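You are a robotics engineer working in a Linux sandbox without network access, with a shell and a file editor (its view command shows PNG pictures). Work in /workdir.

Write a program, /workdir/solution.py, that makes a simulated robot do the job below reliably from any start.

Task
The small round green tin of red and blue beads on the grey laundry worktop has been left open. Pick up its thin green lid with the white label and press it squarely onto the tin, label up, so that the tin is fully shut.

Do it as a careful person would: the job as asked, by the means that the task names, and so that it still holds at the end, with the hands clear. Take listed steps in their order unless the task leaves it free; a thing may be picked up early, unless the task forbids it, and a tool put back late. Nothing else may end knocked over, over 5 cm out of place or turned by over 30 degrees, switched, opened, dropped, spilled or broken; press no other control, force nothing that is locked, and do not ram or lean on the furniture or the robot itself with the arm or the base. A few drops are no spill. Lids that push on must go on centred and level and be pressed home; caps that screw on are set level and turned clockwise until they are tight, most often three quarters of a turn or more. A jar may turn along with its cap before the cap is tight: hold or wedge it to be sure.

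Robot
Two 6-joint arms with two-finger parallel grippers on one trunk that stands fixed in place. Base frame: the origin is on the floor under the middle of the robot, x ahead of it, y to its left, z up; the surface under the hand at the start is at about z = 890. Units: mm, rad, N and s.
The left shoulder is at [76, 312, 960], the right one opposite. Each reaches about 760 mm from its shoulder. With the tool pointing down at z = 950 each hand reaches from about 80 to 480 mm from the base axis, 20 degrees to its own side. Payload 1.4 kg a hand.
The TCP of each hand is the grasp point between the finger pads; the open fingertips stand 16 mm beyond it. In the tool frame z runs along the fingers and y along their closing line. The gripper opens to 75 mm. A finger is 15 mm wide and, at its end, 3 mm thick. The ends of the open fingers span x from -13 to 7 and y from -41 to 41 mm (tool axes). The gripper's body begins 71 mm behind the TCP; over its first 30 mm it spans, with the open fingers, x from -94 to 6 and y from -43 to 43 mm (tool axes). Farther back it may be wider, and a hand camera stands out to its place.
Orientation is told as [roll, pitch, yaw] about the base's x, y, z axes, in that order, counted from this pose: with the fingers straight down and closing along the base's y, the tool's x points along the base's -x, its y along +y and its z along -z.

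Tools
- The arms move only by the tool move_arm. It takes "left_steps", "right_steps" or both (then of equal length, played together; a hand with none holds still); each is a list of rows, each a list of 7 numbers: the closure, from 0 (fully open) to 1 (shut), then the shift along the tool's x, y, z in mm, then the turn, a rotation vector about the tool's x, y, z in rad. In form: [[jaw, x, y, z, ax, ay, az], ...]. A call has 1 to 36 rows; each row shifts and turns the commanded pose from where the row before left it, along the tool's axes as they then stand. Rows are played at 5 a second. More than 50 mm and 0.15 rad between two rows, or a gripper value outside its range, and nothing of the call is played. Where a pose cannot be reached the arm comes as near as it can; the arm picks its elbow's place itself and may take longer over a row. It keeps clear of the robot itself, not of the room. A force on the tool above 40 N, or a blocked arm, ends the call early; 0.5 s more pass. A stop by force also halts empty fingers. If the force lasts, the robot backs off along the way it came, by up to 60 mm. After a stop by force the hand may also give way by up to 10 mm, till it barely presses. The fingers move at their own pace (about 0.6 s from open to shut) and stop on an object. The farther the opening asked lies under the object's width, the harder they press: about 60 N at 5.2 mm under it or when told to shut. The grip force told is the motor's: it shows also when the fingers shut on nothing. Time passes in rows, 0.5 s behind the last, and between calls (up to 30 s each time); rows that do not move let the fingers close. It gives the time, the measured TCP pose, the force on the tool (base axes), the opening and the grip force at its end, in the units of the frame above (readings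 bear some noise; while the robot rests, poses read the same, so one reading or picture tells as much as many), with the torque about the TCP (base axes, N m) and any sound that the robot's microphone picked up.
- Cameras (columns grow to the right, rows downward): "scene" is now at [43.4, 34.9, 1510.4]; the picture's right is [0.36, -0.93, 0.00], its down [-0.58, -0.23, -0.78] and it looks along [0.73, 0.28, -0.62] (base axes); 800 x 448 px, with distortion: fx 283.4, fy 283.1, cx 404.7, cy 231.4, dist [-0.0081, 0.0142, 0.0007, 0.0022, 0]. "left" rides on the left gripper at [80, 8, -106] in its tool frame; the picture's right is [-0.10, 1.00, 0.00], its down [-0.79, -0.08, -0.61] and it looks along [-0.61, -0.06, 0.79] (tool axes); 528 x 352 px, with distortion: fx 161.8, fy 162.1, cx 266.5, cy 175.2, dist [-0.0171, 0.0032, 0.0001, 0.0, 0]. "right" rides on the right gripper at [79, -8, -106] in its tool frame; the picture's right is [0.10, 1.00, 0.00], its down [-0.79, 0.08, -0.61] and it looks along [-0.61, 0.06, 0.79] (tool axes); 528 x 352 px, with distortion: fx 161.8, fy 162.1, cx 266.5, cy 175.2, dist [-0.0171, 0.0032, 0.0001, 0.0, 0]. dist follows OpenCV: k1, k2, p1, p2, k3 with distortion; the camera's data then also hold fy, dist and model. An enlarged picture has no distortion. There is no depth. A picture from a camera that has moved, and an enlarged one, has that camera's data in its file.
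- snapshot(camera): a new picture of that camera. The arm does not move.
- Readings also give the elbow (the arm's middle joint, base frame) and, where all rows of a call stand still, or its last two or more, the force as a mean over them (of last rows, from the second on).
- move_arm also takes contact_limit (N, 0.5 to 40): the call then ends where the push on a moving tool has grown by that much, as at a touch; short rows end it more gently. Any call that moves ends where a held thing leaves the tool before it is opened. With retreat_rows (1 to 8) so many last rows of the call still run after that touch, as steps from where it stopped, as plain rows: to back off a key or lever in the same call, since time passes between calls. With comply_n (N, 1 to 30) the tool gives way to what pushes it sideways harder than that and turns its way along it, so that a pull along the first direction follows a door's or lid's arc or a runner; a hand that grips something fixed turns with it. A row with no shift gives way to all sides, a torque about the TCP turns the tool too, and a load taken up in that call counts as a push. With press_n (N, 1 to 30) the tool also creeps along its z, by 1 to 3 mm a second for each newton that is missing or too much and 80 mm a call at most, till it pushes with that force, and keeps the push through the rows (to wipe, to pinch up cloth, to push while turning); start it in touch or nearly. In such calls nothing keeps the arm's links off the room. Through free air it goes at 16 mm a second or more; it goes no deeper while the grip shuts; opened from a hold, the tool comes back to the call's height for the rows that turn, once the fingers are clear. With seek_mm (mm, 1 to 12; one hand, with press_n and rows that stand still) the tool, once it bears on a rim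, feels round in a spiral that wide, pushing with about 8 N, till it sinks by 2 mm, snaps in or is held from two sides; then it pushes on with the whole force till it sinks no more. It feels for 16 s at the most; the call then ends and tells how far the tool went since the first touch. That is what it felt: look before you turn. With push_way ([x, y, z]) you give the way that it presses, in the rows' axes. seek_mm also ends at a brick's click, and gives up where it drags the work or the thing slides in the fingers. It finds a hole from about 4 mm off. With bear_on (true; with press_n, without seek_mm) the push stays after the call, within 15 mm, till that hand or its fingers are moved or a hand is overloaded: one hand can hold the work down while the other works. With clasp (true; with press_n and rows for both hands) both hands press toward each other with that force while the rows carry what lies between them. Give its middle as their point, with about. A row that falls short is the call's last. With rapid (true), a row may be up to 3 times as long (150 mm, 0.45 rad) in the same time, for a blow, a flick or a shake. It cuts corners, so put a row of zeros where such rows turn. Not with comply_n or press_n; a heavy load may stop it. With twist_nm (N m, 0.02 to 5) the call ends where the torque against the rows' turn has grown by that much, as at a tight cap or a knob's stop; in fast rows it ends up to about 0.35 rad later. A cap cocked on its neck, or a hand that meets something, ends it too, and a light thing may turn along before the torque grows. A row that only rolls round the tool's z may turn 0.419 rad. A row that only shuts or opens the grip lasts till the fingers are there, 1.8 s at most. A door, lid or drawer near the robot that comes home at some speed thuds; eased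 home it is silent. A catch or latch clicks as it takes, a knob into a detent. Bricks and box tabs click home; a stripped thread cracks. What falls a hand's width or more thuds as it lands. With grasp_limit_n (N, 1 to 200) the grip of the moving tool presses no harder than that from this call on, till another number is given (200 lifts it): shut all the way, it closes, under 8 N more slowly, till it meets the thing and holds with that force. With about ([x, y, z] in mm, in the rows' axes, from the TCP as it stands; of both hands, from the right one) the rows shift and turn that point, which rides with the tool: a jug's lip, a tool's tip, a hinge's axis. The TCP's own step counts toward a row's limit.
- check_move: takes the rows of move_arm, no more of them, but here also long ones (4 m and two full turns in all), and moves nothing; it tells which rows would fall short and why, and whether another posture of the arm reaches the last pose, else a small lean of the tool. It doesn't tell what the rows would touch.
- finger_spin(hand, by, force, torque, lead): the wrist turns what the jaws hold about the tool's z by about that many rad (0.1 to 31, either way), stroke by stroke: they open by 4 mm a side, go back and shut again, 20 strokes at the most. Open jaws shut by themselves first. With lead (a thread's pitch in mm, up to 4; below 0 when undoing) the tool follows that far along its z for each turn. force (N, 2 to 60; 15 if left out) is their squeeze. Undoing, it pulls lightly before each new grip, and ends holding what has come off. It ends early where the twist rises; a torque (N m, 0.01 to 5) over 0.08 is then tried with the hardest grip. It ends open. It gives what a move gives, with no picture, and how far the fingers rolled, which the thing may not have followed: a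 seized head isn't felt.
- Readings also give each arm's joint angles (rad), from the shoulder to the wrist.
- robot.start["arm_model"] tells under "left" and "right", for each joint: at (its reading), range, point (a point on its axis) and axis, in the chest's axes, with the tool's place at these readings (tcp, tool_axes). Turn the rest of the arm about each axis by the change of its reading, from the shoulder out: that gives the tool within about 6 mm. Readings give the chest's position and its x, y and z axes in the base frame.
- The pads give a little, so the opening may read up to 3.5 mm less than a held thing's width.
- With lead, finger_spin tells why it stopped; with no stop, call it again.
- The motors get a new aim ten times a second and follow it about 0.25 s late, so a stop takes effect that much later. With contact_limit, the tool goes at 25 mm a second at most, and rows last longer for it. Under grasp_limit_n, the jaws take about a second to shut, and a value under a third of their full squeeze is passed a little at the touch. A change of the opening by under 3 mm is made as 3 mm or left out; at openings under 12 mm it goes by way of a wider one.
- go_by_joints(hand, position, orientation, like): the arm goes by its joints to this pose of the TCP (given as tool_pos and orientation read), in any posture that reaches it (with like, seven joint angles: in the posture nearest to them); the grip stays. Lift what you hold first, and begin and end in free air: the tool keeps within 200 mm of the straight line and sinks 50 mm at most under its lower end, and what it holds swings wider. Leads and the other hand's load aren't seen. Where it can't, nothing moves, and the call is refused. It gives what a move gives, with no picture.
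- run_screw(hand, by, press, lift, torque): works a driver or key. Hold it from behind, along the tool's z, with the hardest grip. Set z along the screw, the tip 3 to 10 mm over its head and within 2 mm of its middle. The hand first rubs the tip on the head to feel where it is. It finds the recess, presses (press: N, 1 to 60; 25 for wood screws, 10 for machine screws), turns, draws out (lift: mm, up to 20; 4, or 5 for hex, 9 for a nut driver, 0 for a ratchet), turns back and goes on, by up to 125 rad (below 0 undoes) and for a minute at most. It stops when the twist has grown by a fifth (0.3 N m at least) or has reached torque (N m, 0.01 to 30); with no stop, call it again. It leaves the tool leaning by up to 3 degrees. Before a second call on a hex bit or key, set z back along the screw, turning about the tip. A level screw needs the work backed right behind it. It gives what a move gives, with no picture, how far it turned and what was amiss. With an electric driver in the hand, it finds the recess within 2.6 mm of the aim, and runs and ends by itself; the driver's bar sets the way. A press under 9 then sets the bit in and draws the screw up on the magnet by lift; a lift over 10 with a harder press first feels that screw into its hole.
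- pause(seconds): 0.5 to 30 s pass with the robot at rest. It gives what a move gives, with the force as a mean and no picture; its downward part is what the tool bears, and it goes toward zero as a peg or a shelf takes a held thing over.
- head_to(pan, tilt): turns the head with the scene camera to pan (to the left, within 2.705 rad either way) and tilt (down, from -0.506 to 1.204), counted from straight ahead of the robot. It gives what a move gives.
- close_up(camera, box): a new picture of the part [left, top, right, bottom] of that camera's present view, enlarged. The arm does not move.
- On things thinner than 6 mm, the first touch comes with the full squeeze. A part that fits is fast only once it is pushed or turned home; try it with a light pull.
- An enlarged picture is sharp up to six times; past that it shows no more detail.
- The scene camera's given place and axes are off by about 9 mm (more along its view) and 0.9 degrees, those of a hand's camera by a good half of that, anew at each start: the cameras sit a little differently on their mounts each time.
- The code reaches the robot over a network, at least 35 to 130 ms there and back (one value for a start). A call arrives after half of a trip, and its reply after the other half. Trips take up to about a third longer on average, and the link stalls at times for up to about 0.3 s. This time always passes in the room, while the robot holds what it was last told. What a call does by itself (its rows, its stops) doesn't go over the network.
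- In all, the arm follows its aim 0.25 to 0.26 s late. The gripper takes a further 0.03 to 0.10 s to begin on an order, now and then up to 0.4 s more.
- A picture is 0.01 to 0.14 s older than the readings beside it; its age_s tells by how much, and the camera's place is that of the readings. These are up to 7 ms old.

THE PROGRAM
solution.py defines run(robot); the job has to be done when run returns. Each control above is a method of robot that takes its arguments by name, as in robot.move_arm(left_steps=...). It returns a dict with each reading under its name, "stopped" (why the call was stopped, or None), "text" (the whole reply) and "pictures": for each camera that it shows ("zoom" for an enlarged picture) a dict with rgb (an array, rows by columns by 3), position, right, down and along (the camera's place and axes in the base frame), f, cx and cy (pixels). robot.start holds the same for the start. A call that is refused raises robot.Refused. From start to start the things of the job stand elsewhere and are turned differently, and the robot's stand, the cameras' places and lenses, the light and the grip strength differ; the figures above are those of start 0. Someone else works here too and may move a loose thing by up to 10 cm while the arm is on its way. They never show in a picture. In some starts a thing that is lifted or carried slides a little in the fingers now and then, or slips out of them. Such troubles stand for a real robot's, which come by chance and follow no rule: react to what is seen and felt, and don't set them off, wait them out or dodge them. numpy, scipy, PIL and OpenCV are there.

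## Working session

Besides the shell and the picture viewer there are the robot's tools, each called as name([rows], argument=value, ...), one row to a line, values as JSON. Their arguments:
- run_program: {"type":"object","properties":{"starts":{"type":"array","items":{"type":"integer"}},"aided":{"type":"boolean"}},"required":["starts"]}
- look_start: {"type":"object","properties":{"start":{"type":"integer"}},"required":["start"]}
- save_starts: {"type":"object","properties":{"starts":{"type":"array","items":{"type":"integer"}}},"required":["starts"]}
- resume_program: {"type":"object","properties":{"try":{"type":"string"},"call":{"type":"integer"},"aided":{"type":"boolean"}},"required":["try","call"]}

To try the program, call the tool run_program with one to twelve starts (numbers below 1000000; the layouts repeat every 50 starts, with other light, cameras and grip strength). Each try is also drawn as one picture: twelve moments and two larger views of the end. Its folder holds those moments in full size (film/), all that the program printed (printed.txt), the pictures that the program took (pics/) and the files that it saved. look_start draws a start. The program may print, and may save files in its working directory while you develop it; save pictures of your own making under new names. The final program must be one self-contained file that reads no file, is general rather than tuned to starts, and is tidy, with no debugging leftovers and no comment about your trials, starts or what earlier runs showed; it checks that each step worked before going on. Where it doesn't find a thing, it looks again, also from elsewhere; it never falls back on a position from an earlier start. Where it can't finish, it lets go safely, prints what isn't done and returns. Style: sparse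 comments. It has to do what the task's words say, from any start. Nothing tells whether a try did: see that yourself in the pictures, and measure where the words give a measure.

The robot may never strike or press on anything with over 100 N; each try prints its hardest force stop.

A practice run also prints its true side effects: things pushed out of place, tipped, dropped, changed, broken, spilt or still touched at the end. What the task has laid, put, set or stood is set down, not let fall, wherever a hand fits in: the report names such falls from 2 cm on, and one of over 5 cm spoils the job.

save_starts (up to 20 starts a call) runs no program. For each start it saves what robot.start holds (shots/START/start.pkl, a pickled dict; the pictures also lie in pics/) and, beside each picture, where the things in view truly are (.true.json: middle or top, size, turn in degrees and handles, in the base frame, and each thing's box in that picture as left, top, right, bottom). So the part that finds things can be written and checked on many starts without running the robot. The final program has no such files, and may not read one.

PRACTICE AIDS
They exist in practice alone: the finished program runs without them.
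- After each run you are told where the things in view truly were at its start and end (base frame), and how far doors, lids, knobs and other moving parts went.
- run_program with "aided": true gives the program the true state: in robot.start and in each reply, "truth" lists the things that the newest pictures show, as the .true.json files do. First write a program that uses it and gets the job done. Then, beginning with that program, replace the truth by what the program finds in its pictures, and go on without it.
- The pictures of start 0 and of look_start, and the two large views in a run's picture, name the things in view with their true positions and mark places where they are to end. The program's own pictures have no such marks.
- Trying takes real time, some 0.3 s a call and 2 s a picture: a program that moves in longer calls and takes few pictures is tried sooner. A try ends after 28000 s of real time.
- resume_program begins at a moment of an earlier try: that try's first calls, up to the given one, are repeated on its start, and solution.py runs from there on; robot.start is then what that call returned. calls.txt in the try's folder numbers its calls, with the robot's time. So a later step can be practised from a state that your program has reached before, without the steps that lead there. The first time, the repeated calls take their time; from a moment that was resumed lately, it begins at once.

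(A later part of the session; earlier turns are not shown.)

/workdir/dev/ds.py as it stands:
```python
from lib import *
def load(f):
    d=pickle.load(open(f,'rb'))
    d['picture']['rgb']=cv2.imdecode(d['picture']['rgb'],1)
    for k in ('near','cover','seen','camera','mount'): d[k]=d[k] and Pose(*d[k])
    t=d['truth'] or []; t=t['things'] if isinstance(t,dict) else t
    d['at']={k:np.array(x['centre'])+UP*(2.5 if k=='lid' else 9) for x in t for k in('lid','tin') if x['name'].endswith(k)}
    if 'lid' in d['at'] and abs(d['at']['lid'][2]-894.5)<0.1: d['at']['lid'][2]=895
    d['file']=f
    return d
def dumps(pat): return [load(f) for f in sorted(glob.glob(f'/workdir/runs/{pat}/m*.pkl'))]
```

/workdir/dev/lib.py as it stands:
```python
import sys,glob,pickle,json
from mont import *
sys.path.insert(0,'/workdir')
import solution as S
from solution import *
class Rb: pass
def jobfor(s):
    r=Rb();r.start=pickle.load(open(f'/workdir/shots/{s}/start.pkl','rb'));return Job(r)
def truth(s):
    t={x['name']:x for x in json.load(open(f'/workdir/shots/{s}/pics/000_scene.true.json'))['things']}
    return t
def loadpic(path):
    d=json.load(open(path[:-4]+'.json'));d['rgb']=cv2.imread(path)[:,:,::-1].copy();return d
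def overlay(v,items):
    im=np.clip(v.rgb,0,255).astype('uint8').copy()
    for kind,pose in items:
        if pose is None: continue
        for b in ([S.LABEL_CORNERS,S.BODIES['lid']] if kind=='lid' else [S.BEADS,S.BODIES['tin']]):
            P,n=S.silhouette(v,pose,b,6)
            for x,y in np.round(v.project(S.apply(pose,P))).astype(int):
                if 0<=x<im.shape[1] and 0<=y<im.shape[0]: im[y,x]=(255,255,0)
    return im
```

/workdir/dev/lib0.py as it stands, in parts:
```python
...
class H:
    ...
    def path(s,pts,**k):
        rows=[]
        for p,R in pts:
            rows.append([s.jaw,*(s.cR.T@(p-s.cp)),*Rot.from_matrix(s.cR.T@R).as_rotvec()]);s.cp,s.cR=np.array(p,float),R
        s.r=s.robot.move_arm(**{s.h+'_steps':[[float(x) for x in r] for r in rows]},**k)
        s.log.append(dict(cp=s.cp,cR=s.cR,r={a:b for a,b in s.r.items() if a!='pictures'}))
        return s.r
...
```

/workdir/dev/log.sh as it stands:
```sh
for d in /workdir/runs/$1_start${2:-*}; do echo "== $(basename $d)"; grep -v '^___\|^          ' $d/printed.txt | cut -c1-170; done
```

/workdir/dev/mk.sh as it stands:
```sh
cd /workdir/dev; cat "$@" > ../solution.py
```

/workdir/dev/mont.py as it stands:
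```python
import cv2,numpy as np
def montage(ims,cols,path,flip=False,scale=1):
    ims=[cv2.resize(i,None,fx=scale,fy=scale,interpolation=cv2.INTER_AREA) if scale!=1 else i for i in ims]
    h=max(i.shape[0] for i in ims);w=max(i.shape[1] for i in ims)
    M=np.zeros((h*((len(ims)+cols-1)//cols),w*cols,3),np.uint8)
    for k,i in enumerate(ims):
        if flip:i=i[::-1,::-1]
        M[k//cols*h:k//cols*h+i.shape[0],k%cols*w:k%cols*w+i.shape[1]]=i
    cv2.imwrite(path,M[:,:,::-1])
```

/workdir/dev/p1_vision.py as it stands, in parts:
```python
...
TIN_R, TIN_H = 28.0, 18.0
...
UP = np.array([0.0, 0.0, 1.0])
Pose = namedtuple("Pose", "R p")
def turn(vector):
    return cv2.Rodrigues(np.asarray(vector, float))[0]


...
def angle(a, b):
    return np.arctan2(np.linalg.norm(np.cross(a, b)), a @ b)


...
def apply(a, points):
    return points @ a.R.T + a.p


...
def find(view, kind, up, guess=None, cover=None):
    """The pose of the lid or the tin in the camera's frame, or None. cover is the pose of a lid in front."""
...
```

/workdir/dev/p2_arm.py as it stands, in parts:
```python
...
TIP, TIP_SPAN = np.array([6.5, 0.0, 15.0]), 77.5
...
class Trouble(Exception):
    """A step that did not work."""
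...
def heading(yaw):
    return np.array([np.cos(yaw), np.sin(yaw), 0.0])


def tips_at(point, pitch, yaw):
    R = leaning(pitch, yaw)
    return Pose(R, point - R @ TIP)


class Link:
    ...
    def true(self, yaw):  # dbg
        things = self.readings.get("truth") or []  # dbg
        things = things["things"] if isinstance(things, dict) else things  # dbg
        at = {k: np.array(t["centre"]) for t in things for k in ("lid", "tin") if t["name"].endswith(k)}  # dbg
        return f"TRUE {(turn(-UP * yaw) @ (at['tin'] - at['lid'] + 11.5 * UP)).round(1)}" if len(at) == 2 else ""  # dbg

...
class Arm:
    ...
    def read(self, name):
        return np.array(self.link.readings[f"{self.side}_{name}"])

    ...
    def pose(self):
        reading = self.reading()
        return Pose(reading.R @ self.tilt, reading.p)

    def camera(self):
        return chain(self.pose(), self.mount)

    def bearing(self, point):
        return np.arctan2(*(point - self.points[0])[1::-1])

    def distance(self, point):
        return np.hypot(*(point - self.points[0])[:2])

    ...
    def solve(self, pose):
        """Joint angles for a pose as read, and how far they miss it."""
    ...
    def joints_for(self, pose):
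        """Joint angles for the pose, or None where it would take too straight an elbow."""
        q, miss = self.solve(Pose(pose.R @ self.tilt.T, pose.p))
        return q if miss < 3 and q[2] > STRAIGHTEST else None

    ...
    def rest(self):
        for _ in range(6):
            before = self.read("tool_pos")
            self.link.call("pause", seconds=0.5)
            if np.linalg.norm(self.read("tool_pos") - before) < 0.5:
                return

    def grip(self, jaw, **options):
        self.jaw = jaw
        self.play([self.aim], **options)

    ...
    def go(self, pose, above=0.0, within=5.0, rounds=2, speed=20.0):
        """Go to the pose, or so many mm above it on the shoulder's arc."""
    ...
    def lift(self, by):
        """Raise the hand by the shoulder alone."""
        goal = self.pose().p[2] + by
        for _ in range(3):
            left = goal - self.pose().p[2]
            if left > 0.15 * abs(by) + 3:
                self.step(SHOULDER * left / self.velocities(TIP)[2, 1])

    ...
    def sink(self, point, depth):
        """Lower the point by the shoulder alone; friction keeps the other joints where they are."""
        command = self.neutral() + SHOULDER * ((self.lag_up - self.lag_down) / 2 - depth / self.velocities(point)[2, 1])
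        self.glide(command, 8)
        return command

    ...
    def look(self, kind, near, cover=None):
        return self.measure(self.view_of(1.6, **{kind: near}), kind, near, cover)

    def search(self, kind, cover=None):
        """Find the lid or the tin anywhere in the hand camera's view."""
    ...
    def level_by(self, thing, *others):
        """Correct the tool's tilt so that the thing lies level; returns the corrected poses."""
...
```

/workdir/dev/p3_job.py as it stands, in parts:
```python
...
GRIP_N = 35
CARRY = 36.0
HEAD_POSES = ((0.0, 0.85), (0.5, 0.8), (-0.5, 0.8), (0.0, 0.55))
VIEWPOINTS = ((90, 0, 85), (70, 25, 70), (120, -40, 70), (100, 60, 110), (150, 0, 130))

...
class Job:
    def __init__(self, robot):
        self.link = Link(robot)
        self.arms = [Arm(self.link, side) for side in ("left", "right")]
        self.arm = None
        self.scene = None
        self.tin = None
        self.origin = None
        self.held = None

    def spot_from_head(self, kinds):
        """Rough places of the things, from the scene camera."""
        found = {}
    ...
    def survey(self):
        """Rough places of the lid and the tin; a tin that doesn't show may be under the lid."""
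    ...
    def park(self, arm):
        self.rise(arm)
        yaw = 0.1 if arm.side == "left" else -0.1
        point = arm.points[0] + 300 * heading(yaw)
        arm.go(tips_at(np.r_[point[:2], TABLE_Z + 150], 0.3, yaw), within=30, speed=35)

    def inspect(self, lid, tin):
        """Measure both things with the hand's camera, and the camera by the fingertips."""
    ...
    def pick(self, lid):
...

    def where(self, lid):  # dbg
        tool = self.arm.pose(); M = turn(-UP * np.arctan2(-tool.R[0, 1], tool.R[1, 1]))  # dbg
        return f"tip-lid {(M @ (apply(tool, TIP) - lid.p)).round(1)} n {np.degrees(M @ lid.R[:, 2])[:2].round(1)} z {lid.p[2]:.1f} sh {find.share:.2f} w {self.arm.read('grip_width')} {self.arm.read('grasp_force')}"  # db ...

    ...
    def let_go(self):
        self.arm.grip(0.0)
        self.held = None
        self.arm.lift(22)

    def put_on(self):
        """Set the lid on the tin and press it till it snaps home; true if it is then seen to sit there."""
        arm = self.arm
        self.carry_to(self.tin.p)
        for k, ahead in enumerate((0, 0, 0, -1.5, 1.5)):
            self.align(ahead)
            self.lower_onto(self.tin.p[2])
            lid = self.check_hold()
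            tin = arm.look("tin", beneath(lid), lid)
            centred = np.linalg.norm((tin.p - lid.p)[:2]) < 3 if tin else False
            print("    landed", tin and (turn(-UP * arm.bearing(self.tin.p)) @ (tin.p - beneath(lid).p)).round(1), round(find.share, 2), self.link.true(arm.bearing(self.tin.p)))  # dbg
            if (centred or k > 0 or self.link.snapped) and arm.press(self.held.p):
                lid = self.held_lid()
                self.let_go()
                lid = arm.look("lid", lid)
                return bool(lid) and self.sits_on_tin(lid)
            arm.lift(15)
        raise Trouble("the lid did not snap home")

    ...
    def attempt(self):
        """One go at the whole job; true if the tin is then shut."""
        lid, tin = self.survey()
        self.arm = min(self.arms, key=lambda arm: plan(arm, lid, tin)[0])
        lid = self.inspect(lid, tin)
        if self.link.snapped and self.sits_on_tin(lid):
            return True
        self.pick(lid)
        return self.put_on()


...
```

```bash
cd /workdir/dev; sh log.sh 028 13 | cut -c1-130 | grep -v 'hover\|down tip'; sh log.sh 028 19 | cut -c1-130| grep -v 'hover\|down tip'; for s in 4 8 9 16 23 26; do sh log.sh 028 $s | cut -c1-110 | grep  '==\|plan\|scene\|hold\|not seen\|Start'; done
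```

```text
== 028_start13
  scene tin [660. -36. 907.] 0.91
  scene lid [589. -28. 894.] 0.87
  mount [ 0.8  4.4 -3. ] 0.03
  mount [ 0.9  4.4 -3. ] 0.02
  plan right [44.  0.] lid [572. -33. 897.] tin [644. -44. 909.]
   hold tip-lid [ 3.4  0.  -3.9] n [0.1 0.2] z 898.9 sh 0.88 w 58.2 32.9
   hold tip-lid [ 3.5  0.  -3.7] n [-2.7  0.2] z 929.6 sh 0.84 w 58.2 33.1
Starting over: a pose is out of the right arm's reach.
   seated? along 64.6 side -19.7 w 2.1 tilt 1.2 0.66
  set down at [540. -26. 899.]
  scene tin [731. -43. 907.] 0.91
  scene lid [560. -29. 894.] 0.87
  plan right [34.  0.] lid [545. -31. 897.] tin [712. -51. 910.]
   hold tip-lid [-0.3 -0.1 -3.5] n [0.1 0. ] z 898.6 sh 0.93 w 58.2 33.0
   hold tip-lid [-0.1 -0.1 -3.5] n [-3.3 -0. ] z 929.5 sh 0.91 w 58.2 32.6
Starting over: a pose is out of the right arm's reach.
   seated? no tin 0.0
  set down at [542. -25. 899.]
  scene tin [731. -42. 907.] 0.91
  scene lid [563. -25. 894.] 0.85
  plan right [34.  0.] lid [546. -27. 897.] tin [711. -49. 910.]
   hold tip-lid [ 0.2 -0.1 -3.6] n [-0.1  0.1] z 898.9 sh 0.92 w 58.2 32.1
   hold tip-lid [ 0.4 -0.1 -3.5] n [-3.9  0. ] z 934.5 sh 0.90 w 58.2 32.5
Starting over: a pose is out of the right arm's reach.
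   seated? no tin 0.0
  set down at [544. -23. 898.]
  scene tin [729. -43. 907.] 0.92
  scene lid [563. -24. 894.] 0.85
  plan right [34.  0.] lid [547. -24. 897.] tin [711. -48. 910.]
   hold tip-lid [ 2.3  0.1 -3.7] n [0.1 0.3] z 898.3 sh 0.93 w 58.2 32.4
   hold tip-lid [ 2.5  0.1 -3.6] n [-3.3  0.1] z 932.3 sh 0.92 w 58.2 32.7
Starting over: a pose is out of the right arm's reach.
   seated? no tin 0.0
  set down at [546. -20. 898.]
Not done: the lid could not be pressed home on the tin.
== 028_start19
  scene lid [646. 119. 894.] 0.88
  scene tin [679. -94. 907.] 0.93
  mount [-9.9 -7.4  3.6] 0.37
  mount [-9.9 -7.4  3.6] 0.37
  plan left [34.  0.] lid [618. 115. 897.] tin [645. -93. 910.]
   hold tip-lid [-0.8  0.1 -3.8] n [ 0. -0.] z 901.4 sh 0.94 w 57.4 30.5
   hold tip-lid [-0.6  0.2 -3.8] n [-3.4  0. ] z 935.6 sh 0.94 w 57.4 30.7
Starting over: a pose is out of the left arm's reach.
   seated? no tin 0.0
  set down at [532.  -3. 901.]
  scene lid [553.  -0. 894.] 0.89
  scene tin [679. -94. 907.] 0.92
  mount [ 9.7  0.6 -2.3] 0.11
  mount [ 9.7  0.6 -2.3] 0.1
  plan right [44.  0.] lid [536.  -3. 895.] tin [657. -97. 907.]
   hold tip-lid [ 0.8 -0.2 -3.6] n [0.1 0. ] z 891.0 sh 0.88 w 58.5 31.1
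   hold tip-lid [ 1.  -0.2 -3.5] n [-3.8  0. ] z 928.1 sh 0.84 w 58.5 31.2
   lean 0.0 pitch 44.9 tin [660. -87. 904.]
   hold tip-lid [ 0.8 -0.2 -3.6] n [ 0.2 -0.1] z 910.4 sh 0.70 w 58.5 31.2
    landed [ 0.5  0.2 -1.5] 0.82 TRUE [ 0.   0.  -1.5]
      press 13 lead [ 0.    0.1   0.06  0.18 -0.   -0.  ] dq [ -1   4 -10   8   0   0] False
   # 142.0 heard: snap
      press 16 lead [ 0.    0.12  0.08  0.23 -0.   -0.  ] dq [ 0  2  2 -7 -1  0] True
   seated? along 0.9 side 0.1 w -0.2 tilt 0.3 0.92
The lid has snapped home and the tin is shut.
== 028_start4
  scene lid [453.  53. 894.] 0.88
  scene tin [606. -14. 907.] 0.92
  plan right [47.  0.] lid [472.  69. 897.] tin [631.   3. 909.]
   hold tip-lid [-1.1 -0.  -4. ] n [-0.3  0.2] z 896.3 sh 0.75 w 57.4 33.5
   hold tip-lid [ 0.2  0.  -4.1] n [-3.7  0.4] z 930.4 sh 0.60 w 57.4 32.8
   hold tip-lid [-1.4 -0.1 -3.9] n [-1.7 -0.1] z 931.2 sh 0.62 w 57.4 32.9
   hold tip-lid [-1.4 -0.1 -3.9] n [-1.  -0.3] z 915.5 sh 0.63 w 57.4 32.9
== 028_start8
  scene tin [633.  37. 907.] 0.92
  scene lid [542.  68. 894.] 0.87
  plan left [38.  0.] lid [519.  70. 895.] tin [603.  39. 908.]
   hold tip-lid [-1.1 -0.1 -3.7] n [0.1 0. ] z 896.6 sh 0.95 w 58.5 33.4
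   hold tip-lid [-0.8 -0.  -3.8] n [-3.8 -0.1] z 931.5 sh 0.90 w 58.5 33.3
   hold tip-lid [-1.1 -0.  -3.7] n [ 0.2 -0.2] z 916.7 sh 0.88 w 58.5 34.1
== 028_start9
  scene lid [462.  79. 894.] 0.87
  scene tin [505.  10. 907.] 0.88
  plan left [28.  0.] lid [472.  71. 894.] tin [518.   3. 908.]
   hold tip-lid [ 0.6 -0.1 -3.7] n [-0.1 -0.1] z 895.1 sh 0.92 w 58.4 31.0
   hold tip-lid [ 0.9 -0.1 -3.7] n [-4.  -0.1] z 927.4 sh 0.92 w 58.4 31.3
   hold tip-lid [ 0.7 -0.1 -3.7] n [-0.1 -0.3] z 916.6 sh 0.91 w 58.4 30.5
== 028_start16
  scene tin [592. -96. 907.] 0.93
  scene lid [508.  72. 894.] 0.84
  plan right [35.  0.] lid [520.  69. 897.] tin [600. -98. 908.]
   hold tip-lid [ 0.4 -0.2 -3.6] n [-0.2  0. ] z 897.8 sh 0.93 w 57.6 32.1
   hold tip-lid [ 0.5 -0.2 -3.6] n [-2.6  0. ] z 924.0 sh 0.92 w 57.6 32.8
   hold tip-lid [ 0.4 -0.2 -3.6] n [-1.   0.2] z 915.9 sh 0.86 w 57.6 31.9
== 028_start23
  scene lid [461.  76. 894.] 0.83
  scene tin [628. -80. 907.] 0.91
  plan right [44.  0.] lid [471.  68. 891.] tin [647. -86. 903.]
   hold tip-lid [ 1.3 -0.  -4.1] n [-0.2 -0.1] z 887.7 sh 0.89 w 57.3 31.6
   hold tip-lid [ 1.5 -0.  -4. ] n [-4.1 -0.1] z 924.9 sh 0.83 w 57.3 31.1
   hold tip-lid [ 1.1 -0.  -4. ] n [0.  0.1] z 909.8 sh 0.65 w 57.3 31.1
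== 028_start26
  scene tin [649. -83. 907.] 0.9
  scene lid [483.  65. 894.] 0.83
  plan right [39.  0.] lid [468.  77. 898.] tin [628. -68. 910.]
   hold tip-lid [ 0.1 -0.  -3.8] n [0.1 0.2] z 901.9 sh 0.91 w 58.4 35.5
   hold tip-lid [ 0.5 -0.  -3.7] n [-2.7  0.2] z 930.6 sh 0.90 w 58.4 36.5
   hold tip-lid [ 0.3 -0.  -3.7] n [-0.7 -0.3] z 921.2 sh 0.81 w 58.4 35.6
```

View /workdir/runs/028_start13/film.png

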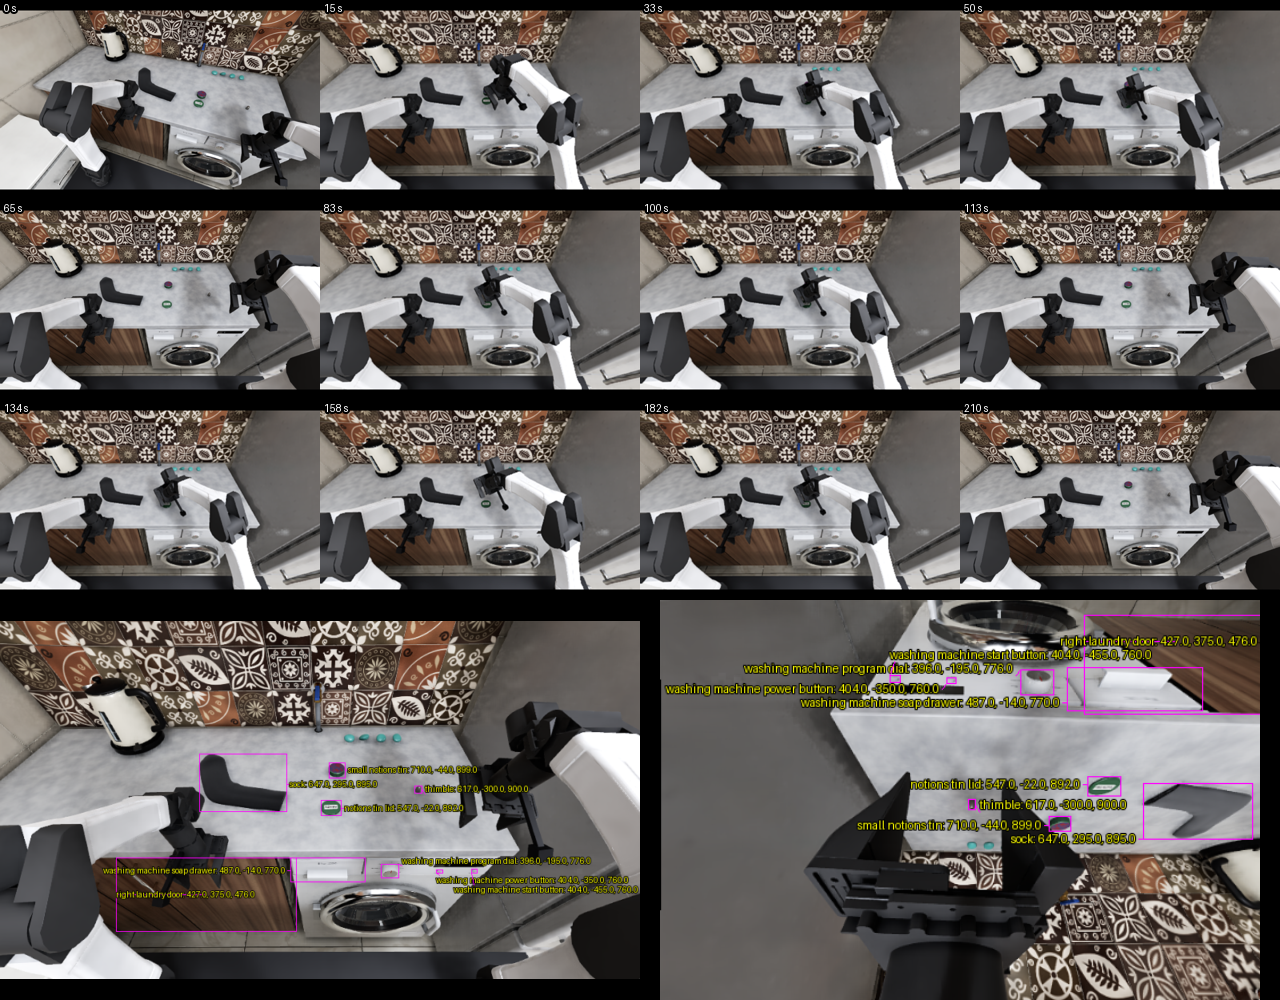

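```bash
cd /workdir/dev; cat > an23.py <<'E'
from ds import *
for run in sys.argv[1:]:
  for r in sorted(glob.glob('../runs/'+run)):
    last={};o=[]
    for d in dumps(r.split('/')[-1]):
        for k,p in d['at'].items():
            if k in last and np.linalg.norm(p-last[k][0])>8 and (k=='tin' or (d['jaw']==0 and last[k][2]==0)): o.append(f"{k} {last[k][0][:2]}@{last[k][1]} -> {p[:2]}@{d['clock']} cam {d['camera'].p.round()} jaw {d['jaw']}")
            last[k]=(p,d['clock'],d['jaw'])
    print(r[8:],o)
E
python an23.py '027_*' '028_*'; cat > an24.py <<'E'
from lib import *
job=jobfor(13);arm=job.arms[1];print(arm.points.round(), arm.low, arm.high)
for z in (904,911):
  for el in (0.8,0.66,0.56,0.45,0.33):
    o=[]
    for pitch in (44,48,52,55,58,62,70):
        best=None
        for r in range(600,790,2):
            q,miss=arm.solve(tips_at(arm.points[0]*[1,1,0]+r*heading(0.3)+z*UP,np.radians(pitch),0.3))
            if miss<1 and q[2]>el: best=r
        o.append(best)
    print(z,el,o)
E
python an24.py; python - <<'E'
import json,glob,numpy as np
o=[]
for f in glob.glob('/workdir/shots/*/pics/000_scene.true.json'):
    t={x['name']:x for x in json.load(open(f))['things']}
    if 'small notions tin' in t and 'notions tin lid' in t:
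        d=lambda p:round(min(np.hypot(p[0]-76,p[1]-312),np.hypot(p[0]-76,p[1]+312)))
        o.append((d(t['small notions tin']['centre']),d(t['notions tin lid']['centre']),int(f.split('/')[3])))
print(sorted(o))
E
```

```text
027_start0 []
027_start1 []
027_start11 []
027_start12 []
027_start2 []
027_start4 []
027_start5 []
027_start7 []
028_start13 ['tin [641. -37.]@16.9 -> [710. -44.]@22.3 cam [ 442. -106.  970.] jaw 0.0']
028_start16 []
028_start19 []
028_start23 []
028_start26 []
028_start4 []
028_start8 []
028_start9 []
[[  60. -300.  919.]
 [  80. -300.  960.]
 [ 116. -300. 1221.]
 [ 349. -299. 1125.]
 [ 389. -298. 1051.]
 [ 350. -299. 1015.]] [-2.58309 -1.53589  0.3     -1.53589  0.03491 -2.05949] [3.01942 2.05949 3.05433 1.53589 3.10669 2.05949]
904 0.8 [628, 648, 664, 678, 690, 704, 732]
904 0.66 [638, 656, 674, 686, 698, 714, 740]
904 0.56 [644, 662, 678, 692, 704, 718, 746]
904 0.45 [646, 666, 682, 696, 708, 722, 748]
904 0.33 [650, 668, 686, 698, 710, 724, 752]
911 0.8 [626, 644, 662, 676, 688, 704, 730]
911 0.66 [636, 654, 672, 684, 696, 712, 740]
911 0.56 [640, 660, 676, 690, 702, 718, 744]
911 0.45 [644, 662, 680, 694, 706, 720, 748]
911 0.33 [648, 666, 684, 696, 708, 724, 750]
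[(375, 490, 25), (395, 462, 14), (423, 490, 27), (449, 506, 15), (456, 462, 1), (459, 462, 3), (463, 506, 17), (488, 462, 28), (501, 490, 20), (506, 550, 24), (521, 617, 12), (530, 490, 10), (535, 490, 7), (538, 462, 0), (538, 462, 9), (560, 462, 29), (568, 506, 16), (572, 462, 21), (581, 506, 2), (582, 506, 22), (591, 485, 18), (593, 506, 8), (602, 462, 26), (605, 462, 23), (614, 462, 5), (620, 462, 11), (622, 577, 19), (628, 569, 13), (631, 462, 4), (644, 531, 6)]
```

```bash
cd /workdir/dev; cat > x9.py <<'E'


def run(robot):
    job = Job(robot)
    lid, tin = job.survey()
    job.arm = arm = job.arms[1]
    lid = job.inspect(lid, tin); tin = job.tin
    yaw = arm.bearing(tin.p)
    for deg in (48, 51, 54, 57, 60, 63):
        pitch = np.radians(deg)
        for _ in range(2):
            arm.go(tips_at(tin.p - 45 * heading(yaw), pitch, yaw), 28)
            seen = arm.look("tin", tin)
            print("  seen", bool(seen), round(find.share, 2))
            if seen: tin, = arm.level_by(seen)
        arm.sink(TIP, 55); arm.rest()
        seen = arm.look("tin", tin); t = seen or tin
        print(deg, "pitch", np.degrees(angle(arm.pose().R[:, 2], -t.R[:, 2])).round(1), "tip over table", ((apply(arm.pose(), TIP) - t.p) @ t.R[:, 2] + 18).round(1), "cam", ((arm.camera().p - t.p) @ t.R[:, 2] + 18).round(1), bool(seen), round(find.share, 2), arm.read("wrist_force"), arm.read("moment"))
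        arm.lift(30)
    print(" " * 2000 + ".")
E
sh mk.sh p1_vision.py p2_arm.py p3_job.py x9.py
```

```text
(no output)
```

run_program(starts=[23], aided=true)

```text
start 23: the program ran to its end; ended at 86 s after 77 calls; force stops 0; side effects: none; picture: runs/029_start23/film.png
truly, at the start (base frame, mm): small notions tin middle [639.0, -90.0, 899.0], turned -126.0 degrees; thimble middle [517.0, -200.0, 900.0], turned 90.0 degrees; sock middle [547.0, 395.0, 895.0], its own corners (two of the hem, then the upper outer ends) [[699.0, 513.0, 899.0], [497.0, 470.0, 892.0], [432.0, 232.0, 893.0], [511.0, 218.0, 894.0]], the middle of its top edge [576.0, 438.0, 892.0], 100% lying open; laundry capsule middle [795.0, -183.0, 898.0], turned 151.0 degrees; laundry capsule middle [793.0, -122.0, 899.0], turned 131.0 degrees; washing machine program dial middle [296.0, -95.0, 776.0], turned to -0.0 degrees (shut 0.0, open 315.0); notions tin lid middle [470.0, 70.0, 892.0], turned 90.0 degrees; laundry capsule middle [800.0, -57.0, 898.0], turned 111.0 degrees; laundry capsule middle [793.0, 0.0, 899.0], turned 90.0 degrees
truly, at the end (base frame, mm): small notions tin middle [641.0, -26.0, 899.0], turned -124.0 degrees; notions tin lid middle [470.0, 70.0, 892.0], turned 90.0 degrees; thimble middle [517.0, -200.0, 900.0], turned 90.0 degrees; laundry capsule middle [793.0, 0.0, 899.0], turned 90.0 degrees; laundry capsule middle [800.0, -57.0, 898.0], turned 111.0 degrees; laundry capsule middle [793.0, -122.0, 899.0], turned 131.0 degrees; laundry capsule middle [795.0, -183.0, 898.0], turned 151.0 degrees; washer water valve middle [795.0, 120.0, 1078.0], turned to 0.0 degrees (shut 0.0, open 90.0); washing machine soap drawer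 middle [387.0, 86.0, 770.0], slid to 0.0 (shut 0.0, open 200.0); sock middle [547.0, 395.0, 895.0], its own corners (two of the hem, then the upper outer ends) [[699.0, 513.0, 899.0], [497.0, 470.0, 892.0], [432.0, 232.0, 893.0], [511.0, 218.0, 894.0]], the middle of its top edge [576.0, 438.0, 892.0], 100% lying open; washing machine program dial middle [296.0, -95.0, 776.0], turned to -0.0 degrees (shut 0.0, open 315.0)
truly, parts that move: washing machine program dial turns from 0 (shut) to 315 (open) degrees: -0 at the start, -0 to -0 on the way, -0 at the end; washing machine start button slides from 0 (shut) to 2 (open) mm: -0 at the start, -0 to -0 on the way, -0 at the end; washing machine soap drawer slides from 0 (shut) to 200 (open) mm: 0 at the start, 0 to 0 on the way, 0 at the end; washer water valve turns from 0 (shut) to 90 (open) degrees: 0 at the start, 0 to 0 on the way, 0 at the end
.01]
  seen True 0.68
  seen True 0.67
54 pitch 52.3 tip over table 0.9 cam 15.5 False 0.26 [-5.2 -2.9  3.6] [0.15 0.04 0.09]
  seen True 0.63
  seen True 0.65
57 pitch 55.3 tip over table 0.9 cam 8.4 False 0.41 [-6.2 -3.3  3.6] [-0.09  0.34  0.02]
  seen True 0.72
  seen True 0.7
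60 pitch 58.7 tip over table 11.1 cam 10.6 False 0.37 [-4.8 -3.2  6.6] [-0.24  0.94  0.05]
  seen True 0.65
  seen True 0.67
63 pitch 63.1 tip over table 23.0 cam 11.9 False 0.26 [-7.  -3.6 10.9] [-0.4   1.63  0.01]
                                                                                                                                                                                                                                                                                                                                                                                                                                                                                                                                                                                                                                                                                                                                                                                                                                                                                                                                                                                                                                                                                                                                                                                                                                                                                                                                                                                                                                                                                                                                                                                                                                                                                                                                                                                                                                                                                                                                                                                                                                                                                .
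```

```bash
cd /workdir/dev; sh log.sh 029; sh mk.sh p1_vision.py p2_arm.py p3_job.py
```

```text
== 029_start23
  scene lid [462.  75. 894.] 0.8
  scene tin [627. -80. 907.] 0.89
  mount [-1.2  3.3  5.2] 0.05
  mount [-1.1  3.3  5.2] 0.14
  seen True 0.81
  seen True 0.88
48 pitch 45.9 tip over table 2.1 cam 31.7 True 0.53 [-5.7 -1.8  4.4] [-0.09  0.   -0.06]
  seen True 0.75
  seen True 0.75
51 pitch 49.5 tip over table 1.8 cam 22.9 False 0.21 [-6.  -3.1  1.9] [ 0.   -0.12 -0.01]
  seen True 0.68
  seen True 0.67
54 pitch 52.3 tip over table 0.9 cam 15.5 False 0.26 [-5.2 -2.9  3.6] [0.15 0.04 0.09]
  seen True 0.63
  seen True 0.65
57 pitch 55.3 tip over table 0.9 cam 8.4 False 0.41 [-6.2 -3.3  3.6] [-0.09  0.34  0.02]
  seen True 0.72
  seen True 0.7
60 pitch 58.7 tip over table 11.1 cam 10.6 False 0.37 [-4.8 -3.2  6.6] [-0.24  0.94  0.05]
  seen True 0.65
  seen True 0.67
63 pitch 63.1 tip over table 23.0 cam 11.9 False 0.26 [-7.  -3.6 10.9] [-0.4   1.63  0.01]
```

```bash
cd /workdir/dev; python - <<'E'
s=open('p3_job.py').read()
s=s.replace('''    def where(self, lid):  # dbg''','''    def draw_tin(self):
        """Slide the tin a little nearer, where the hand can stand steeper over it and press harder."""
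        arm = self.arm
        for k in range(8):
            yaw = arm.bearing(self.tin.p)
            grasps = (tips_at(self.tin.p - 6 * UP - short * heading(yaw), pitch, yaw)
                      for short in (0, 4, 8) for pitch in np.radians(np.arange(36, 57, 2)))
            goal = next((grasp for grasp in grasps if arm.joints_for(grasp) is not None), None)
            if not goal:
                raise Trouble("the tin is out of reach")
            gap = apply(goal, TIP) - apply(arm.pose(), TIP)
            print("   draw", (turn(-UP * yaw) @ gap).round(1), np.degrees([angle(goal.R[:, 2], -UP), angle(arm.pose().R[:, 2], -UP)]).round(1), round(find.share, 2), self.tin.p.round())  # dbg
            if k > 1 and np.linalg.norm(gap[:2]) < 4:
                break
            arm.go(goal, 20 if k else CARRY, within=2, rounds=1)
            tin = arm.look("tin", self.tin) or arm.search("tin")
            if not tin:
                raise Trouble("the tin went out of sight")
            self.tin, = arm.level_by(tin)
        else:
            raise Trouble("the fingers could not be lined up with the tin")
        arm.sink(TIP, -gap[2])
        arm.grip(1.0, grasp_limit_n=15)
        start = arm.pose()
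        print("   tin held", arm.read("grip_width"), (apply(start, TIP) - self.tin.p).round(1))  # dbg
        if abs(arm.read("grip_width") - 2 * TIN_R) < 8:
            self.drawn = True
            with suppress(Trouble):
                arm.go(Pose(start.R, start.p - DRAW * heading(yaw)), rounds=1, speed=8)
            print("   drawn", (arm.pose().p - start.p).round(1))  # dbg
            arm.sink(TIP, arm.pose().p[2] - start.p[2] + 2)
        self.let_go()

    def where(self, lid):  # dbg''')
s=s.replace("CARRY = 36.0\n","CARRY = 36.0\nDRAW = 40.0\n")
s=s.replace("        self.held = None\n\n    def spot_from_head","        self.held = None\n        self.stiff = self.drawn = False\n\n    def spot_from_head")
s=s.replace('''        self.pick(lid)
        return self.put_on()
''','''        nearest = min(self.arms, key=lambda arm: arm.distance(self.tin.p))
        if not self.drawn and nearest.distance(self.tin.p) > (560 if self.stiff else 660):
            if nearest is not self.arm:
                self.park(self.arm)
                self.arm = nearest
                self.inspect(lid, self.tin)
            self.draw_tin()
            return False
        self.pick(lid)
        return self.put_on()
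''')
s=s.replace('''        raise Trouble("the lid did not snap home")''','''        self.stiff = True
        raise Trouble("the lid did not snap home")''')
open('p3_job.py','w').write(s)
E
cat > x10.py <<'E'


_put_on, FULL = Job.put_on, STROKES
def put_on(self):
    global STROKES
    STROKES = FULL if self.stiff else (11,)
    return _put_on(self)
Job.put_on = put_on
E
sh mk.sh p1_vision.py p2_arm.py p3_job.py x10.py; python -c "import sys; sys.path.insert(0,'..'); import solution"
```

```text
(no output)
```

run_program(starts=[13,8], aided=true)

```text
start 13: the program ran to its end; ended at 284 s after 221 calls; force stops 0; side effects: none; picture: runs/030_start13/film.png
truly, at the start (base frame, mm): small notions tin middle [641.0, -37.0, 899.0], turned 71.0 degrees; washing machine power button middle [404.0, -350.0, 760.0], slid to -0.0 (shut 0.0, open 2.0); washing machine program dial middle [396.0, -195.0, 776.0], turned to -0.0 degrees (shut 0.0, open 315.0); washing machine start button middle [404.0, -455.0, 760.0], slid to -0.0 (shut 0.0, open 2.0); thimble middle [617.0, -300.0, 900.0], turned 90.0 degrees; sock middle [647.0, 295.0, 895.0], its own corners (two of the hem, then the upper outer ends) [[799.0, 413.0, 899.0], [597.0, 370.0, 892.0], [532.0, 132.0, 893.0], [611.0, 118.0, 894.0]], the middle of its top edge [676.0, 338.0, 892.0], 100% lying open; washing machine soap drawer middle [487.0, -14.0, 770.0], slid to 0.0 (shut 0.0, open 200.0); notions tin lid middle [570.0, -30.0, 892.0], turned 90.0 degrees; right laundry door middle [427.0, 375.0, 476.0], turned to 0.0 degrees (shut 0.0, open 90.0)
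truly, at the end (base frame, mm): small notions tin middle [612.0, -48.0, 899.0], turned 72.0 degrees; washing machine power button middle [404.0, -350.0, 760.0], slid to -0.0 (shut 0.0, open 2.0); thimble middle [617.0, -300.0, 900.0], turned 90.0 degrees; washing machine program dial middle [396.0, -195.0, 776.0], turned to -0.0 degrees (shut 0.0, open 315.0); washing machine start button middle [404.0, -455.0, 760.0], slid to -0.0 (shut 0.0, open 2.0); sock middle [647.0, 295.0, 895.0], its own corners (two of the hem, then the upper outer ends) [[799.0, 413.0, 899.0], [597.0, 370.0, 892.0], [532.0, 132.0, 893.0], [611.0, 118.0, 894.0]], the middle of its top edge [676.0, 338.0, 892.0], 100% lying open; washing machine soap drawer middle [487.0, -14.0, 770.0], slid to 0.0 (shut 0.0, open 200.0); notions tin lid middle [612.0, -48.0, 911.0], turned 85.0 degrees; right laundry door middle [427.0, 375.0, 476.0], turned to 0.0 degrees (shut 0.0, open 90.0)
truly, parts that move: washing machine power button slides from 0 (shut) to 2 (open) mm: -0 at the start, -0 to -0 on the way, -0 at the end; washing machine program dial turns from 0 (shut) to 315 (open) degrees: -0 at the start, -0 to -0 on the way, -0 at the end; washing machine start button slides from 0 (shut) to 2 (open) mm: -0 at the start, -0 to -0 on the way, -0 at the end; washing machine soap drawer slides from 0 (shut) to 200 (open) mm: 0 at the start, 0 to 0 on the way, 0 at the end; right laundry door turns from 0 (shut) to 90 (open) degrees: 0 at the start, 0 to 0 on the way, 0 at the end; washer water valve turns from 0 (shut) to 90 (open) degrees: 0 at the start, 0 to 0 on the way, 0 at the end
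[ -0.9   0.4 -17.5]
   lean 0.0 pitch 38.8 tin [613. -45. 912.]
   hold tip-lid [ 1.  -0.1 -3.8] n [ 0.1 -0.5] z 918.4 sh 0.93 w 58.2 33.4
    landed [-0.4  0.  -1.2] 0.67 TRUE [-0.9  0.4 -1.5]
      press 13 lead [ 0.    0.1   0.06  0.16  0.   -0.  ] dq [  2   6 -13   5  -2  -4] False
   # 266.5 heard: snap
      press 16 lead [ 0.    0.12  0.08  0.2   0.   -0.  ] dq [  1   6 -11   7   0  -1] True
   seated? along 0.2 side 0.0 w 0.1 tilt 0.3 0.86
The lid has snapped home and the tin is shut.
                                                                                                                                                                                                                                                                                                                                                                                                                                                                                                                                                                                                                                                                                                                                                                                                                                                                                                                                                                                                                                                                                                                                                                                                                                                                                                                                                                                                                                                                                                                                                                                                                                                                                                                                                                                                                                                                                                                                                                              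                                                                                                  .

start 8: the program ran to its end; ended at 287 s after 241 calls; force stops 0; side effects: none; picture: runs/030_start8/film.png
truly, at the start (base frame, mm): small notions tin middle [604.0, 41.0, 899.0], turned 58.0 degrees; washing machine start button middle [354.0, -355.0, 760.0], slid to -0.0 (shut 0.0, open 2.0); washing machine power button middle [354.0, -250.0, 760.0], slid to -0.0 (shut 0.0, open 2.0); washing machine program dial middle [346.0, -95.0, 776.0], turned to -0.0 degrees (shut 0.0, open 315.0); washing machine soap drawer middle [437.0, 86.0, 770.0], slid to 0.0 (shut 0.0, open 200.0); thimble middle [567.0, -200.0, 900.0], turned 90.0 degrees; sock middle [597.0, 395.0, 895.0], its own corners (two of the hem, then the upper outer ends) [[749.0, 513.0, 899.0], [547.0, 470.0, 892.0], [482.0, 232.0, 893.0], [561.0, 218.0, 894.0]], the middle of its top edge [626.0, 438.0, 892.0], 100% lying open; notions tin lid middle [520.0, 70.0, 892.0], turned 90.0 degrees; right laundry door middle [377.0, 475.0, 476.0], turned to 0.0 degrees (shut 0.0, open 90.0)
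truly, at the end (base frame, mm): small notions tin middle [569.0, 55.0, 899.0], turned 58.0 degrees; washing machine power button middle [354.0, -250.0, 760.0], slid to -0.0 (shut 0.0, open 2.0); washing machine start button middle [354.0, -355.0, 760.0], slid to -0.0 (shut 0.0, open 2.0); washing machine program dial middle [346.0, -95.0, 776.0], turned to -0.0 degrees (shut 0.0, open 315.0); thimble middle [567.0, -200.0, 900.0], turned 90.0 degrees; sock middle [597.0, 395.0, 895.0], its own corners (two of the hem, then the upper outer ends) [[749.0, 513.0, 899.0], [547.0, 470.0, 892.0], [482.0, 232.0, 893.0], [561.0, 218.0, 894.0]], the middle of its top edge [626.0, 438.0, 892.0], 100% lying open; notions tin lid middle [569.0, 55.0, 911.0], turned 91.0 degrees; washing machine soap drawer middle [437.0, 86.0, 770.0], slid to 0.0 (shut 0.0, open 200.0)
truly, parts that move: washing machine start button slides from 0 (shut) to 2 (open) mm: -0 at the start, -0 to -0 on the way, -0 at the end; washing machine power button slides from 0 (shut) to 2 (open) mm: -0 at the start, -0 to -0 on the way, -0 at the end; washing machine program dial turns from 0 (shut) to 315 (open) degrees: -0 at the start, -0 to -0 on the way, -0 at the end; washing machine soap drawer slides from 0 (shut) to 200 (open) mm: 0 at the start, 0 to 0 on the way, 0 at the end; right laundry door turns from 0 (shut) to 90 (open) degrees: 0 at the start, 0 to 0 on the way, 0 at the end; washer water valve turns from 0 (shut) to 90 (open) degrees: 0 at the start, 0 to 0 on the way, 0 at the end
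89 TRUE [ 0.   0.  -1.5]
      press 13 lead [ 0.    0.09  0.06  0.12  0.01 -0.  ] dq [-2 -4 -1  3 -1  1] False
      press 16 lead [ 0.    0.11  0.07  0.15  0.01 -0.  ] dq [ -1   3 -13  13   0   3] False
      press 19 lead [ 0.    0.13  0.08  0.17  0.02 -0.  ] dq [ 0 -3 -1  5  2  3] False
   # 274.3 heard: snap
      press 22 lead [ 0.    0.15  0.09  0.2   0.02 -0.  ] dq [ 0 -7 10 -1  3  1] True
   seated? along 0.2 side 0.0 w -0.0 tilt 0.2 0.91
The lid has snapped home and the tin is shut.
                                                                                                                                                                                                                                                                                                                                                                                                                                                                                                                                                                                                                                                                                                                                                                                                                                                                                                                                                                                                                                                                                                                                                                                                                                                                                                                                                                                                                                                                                                                                                                                                                                                                                                                                                                                                                                                                                                                                                                              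                                                                                                  .
```

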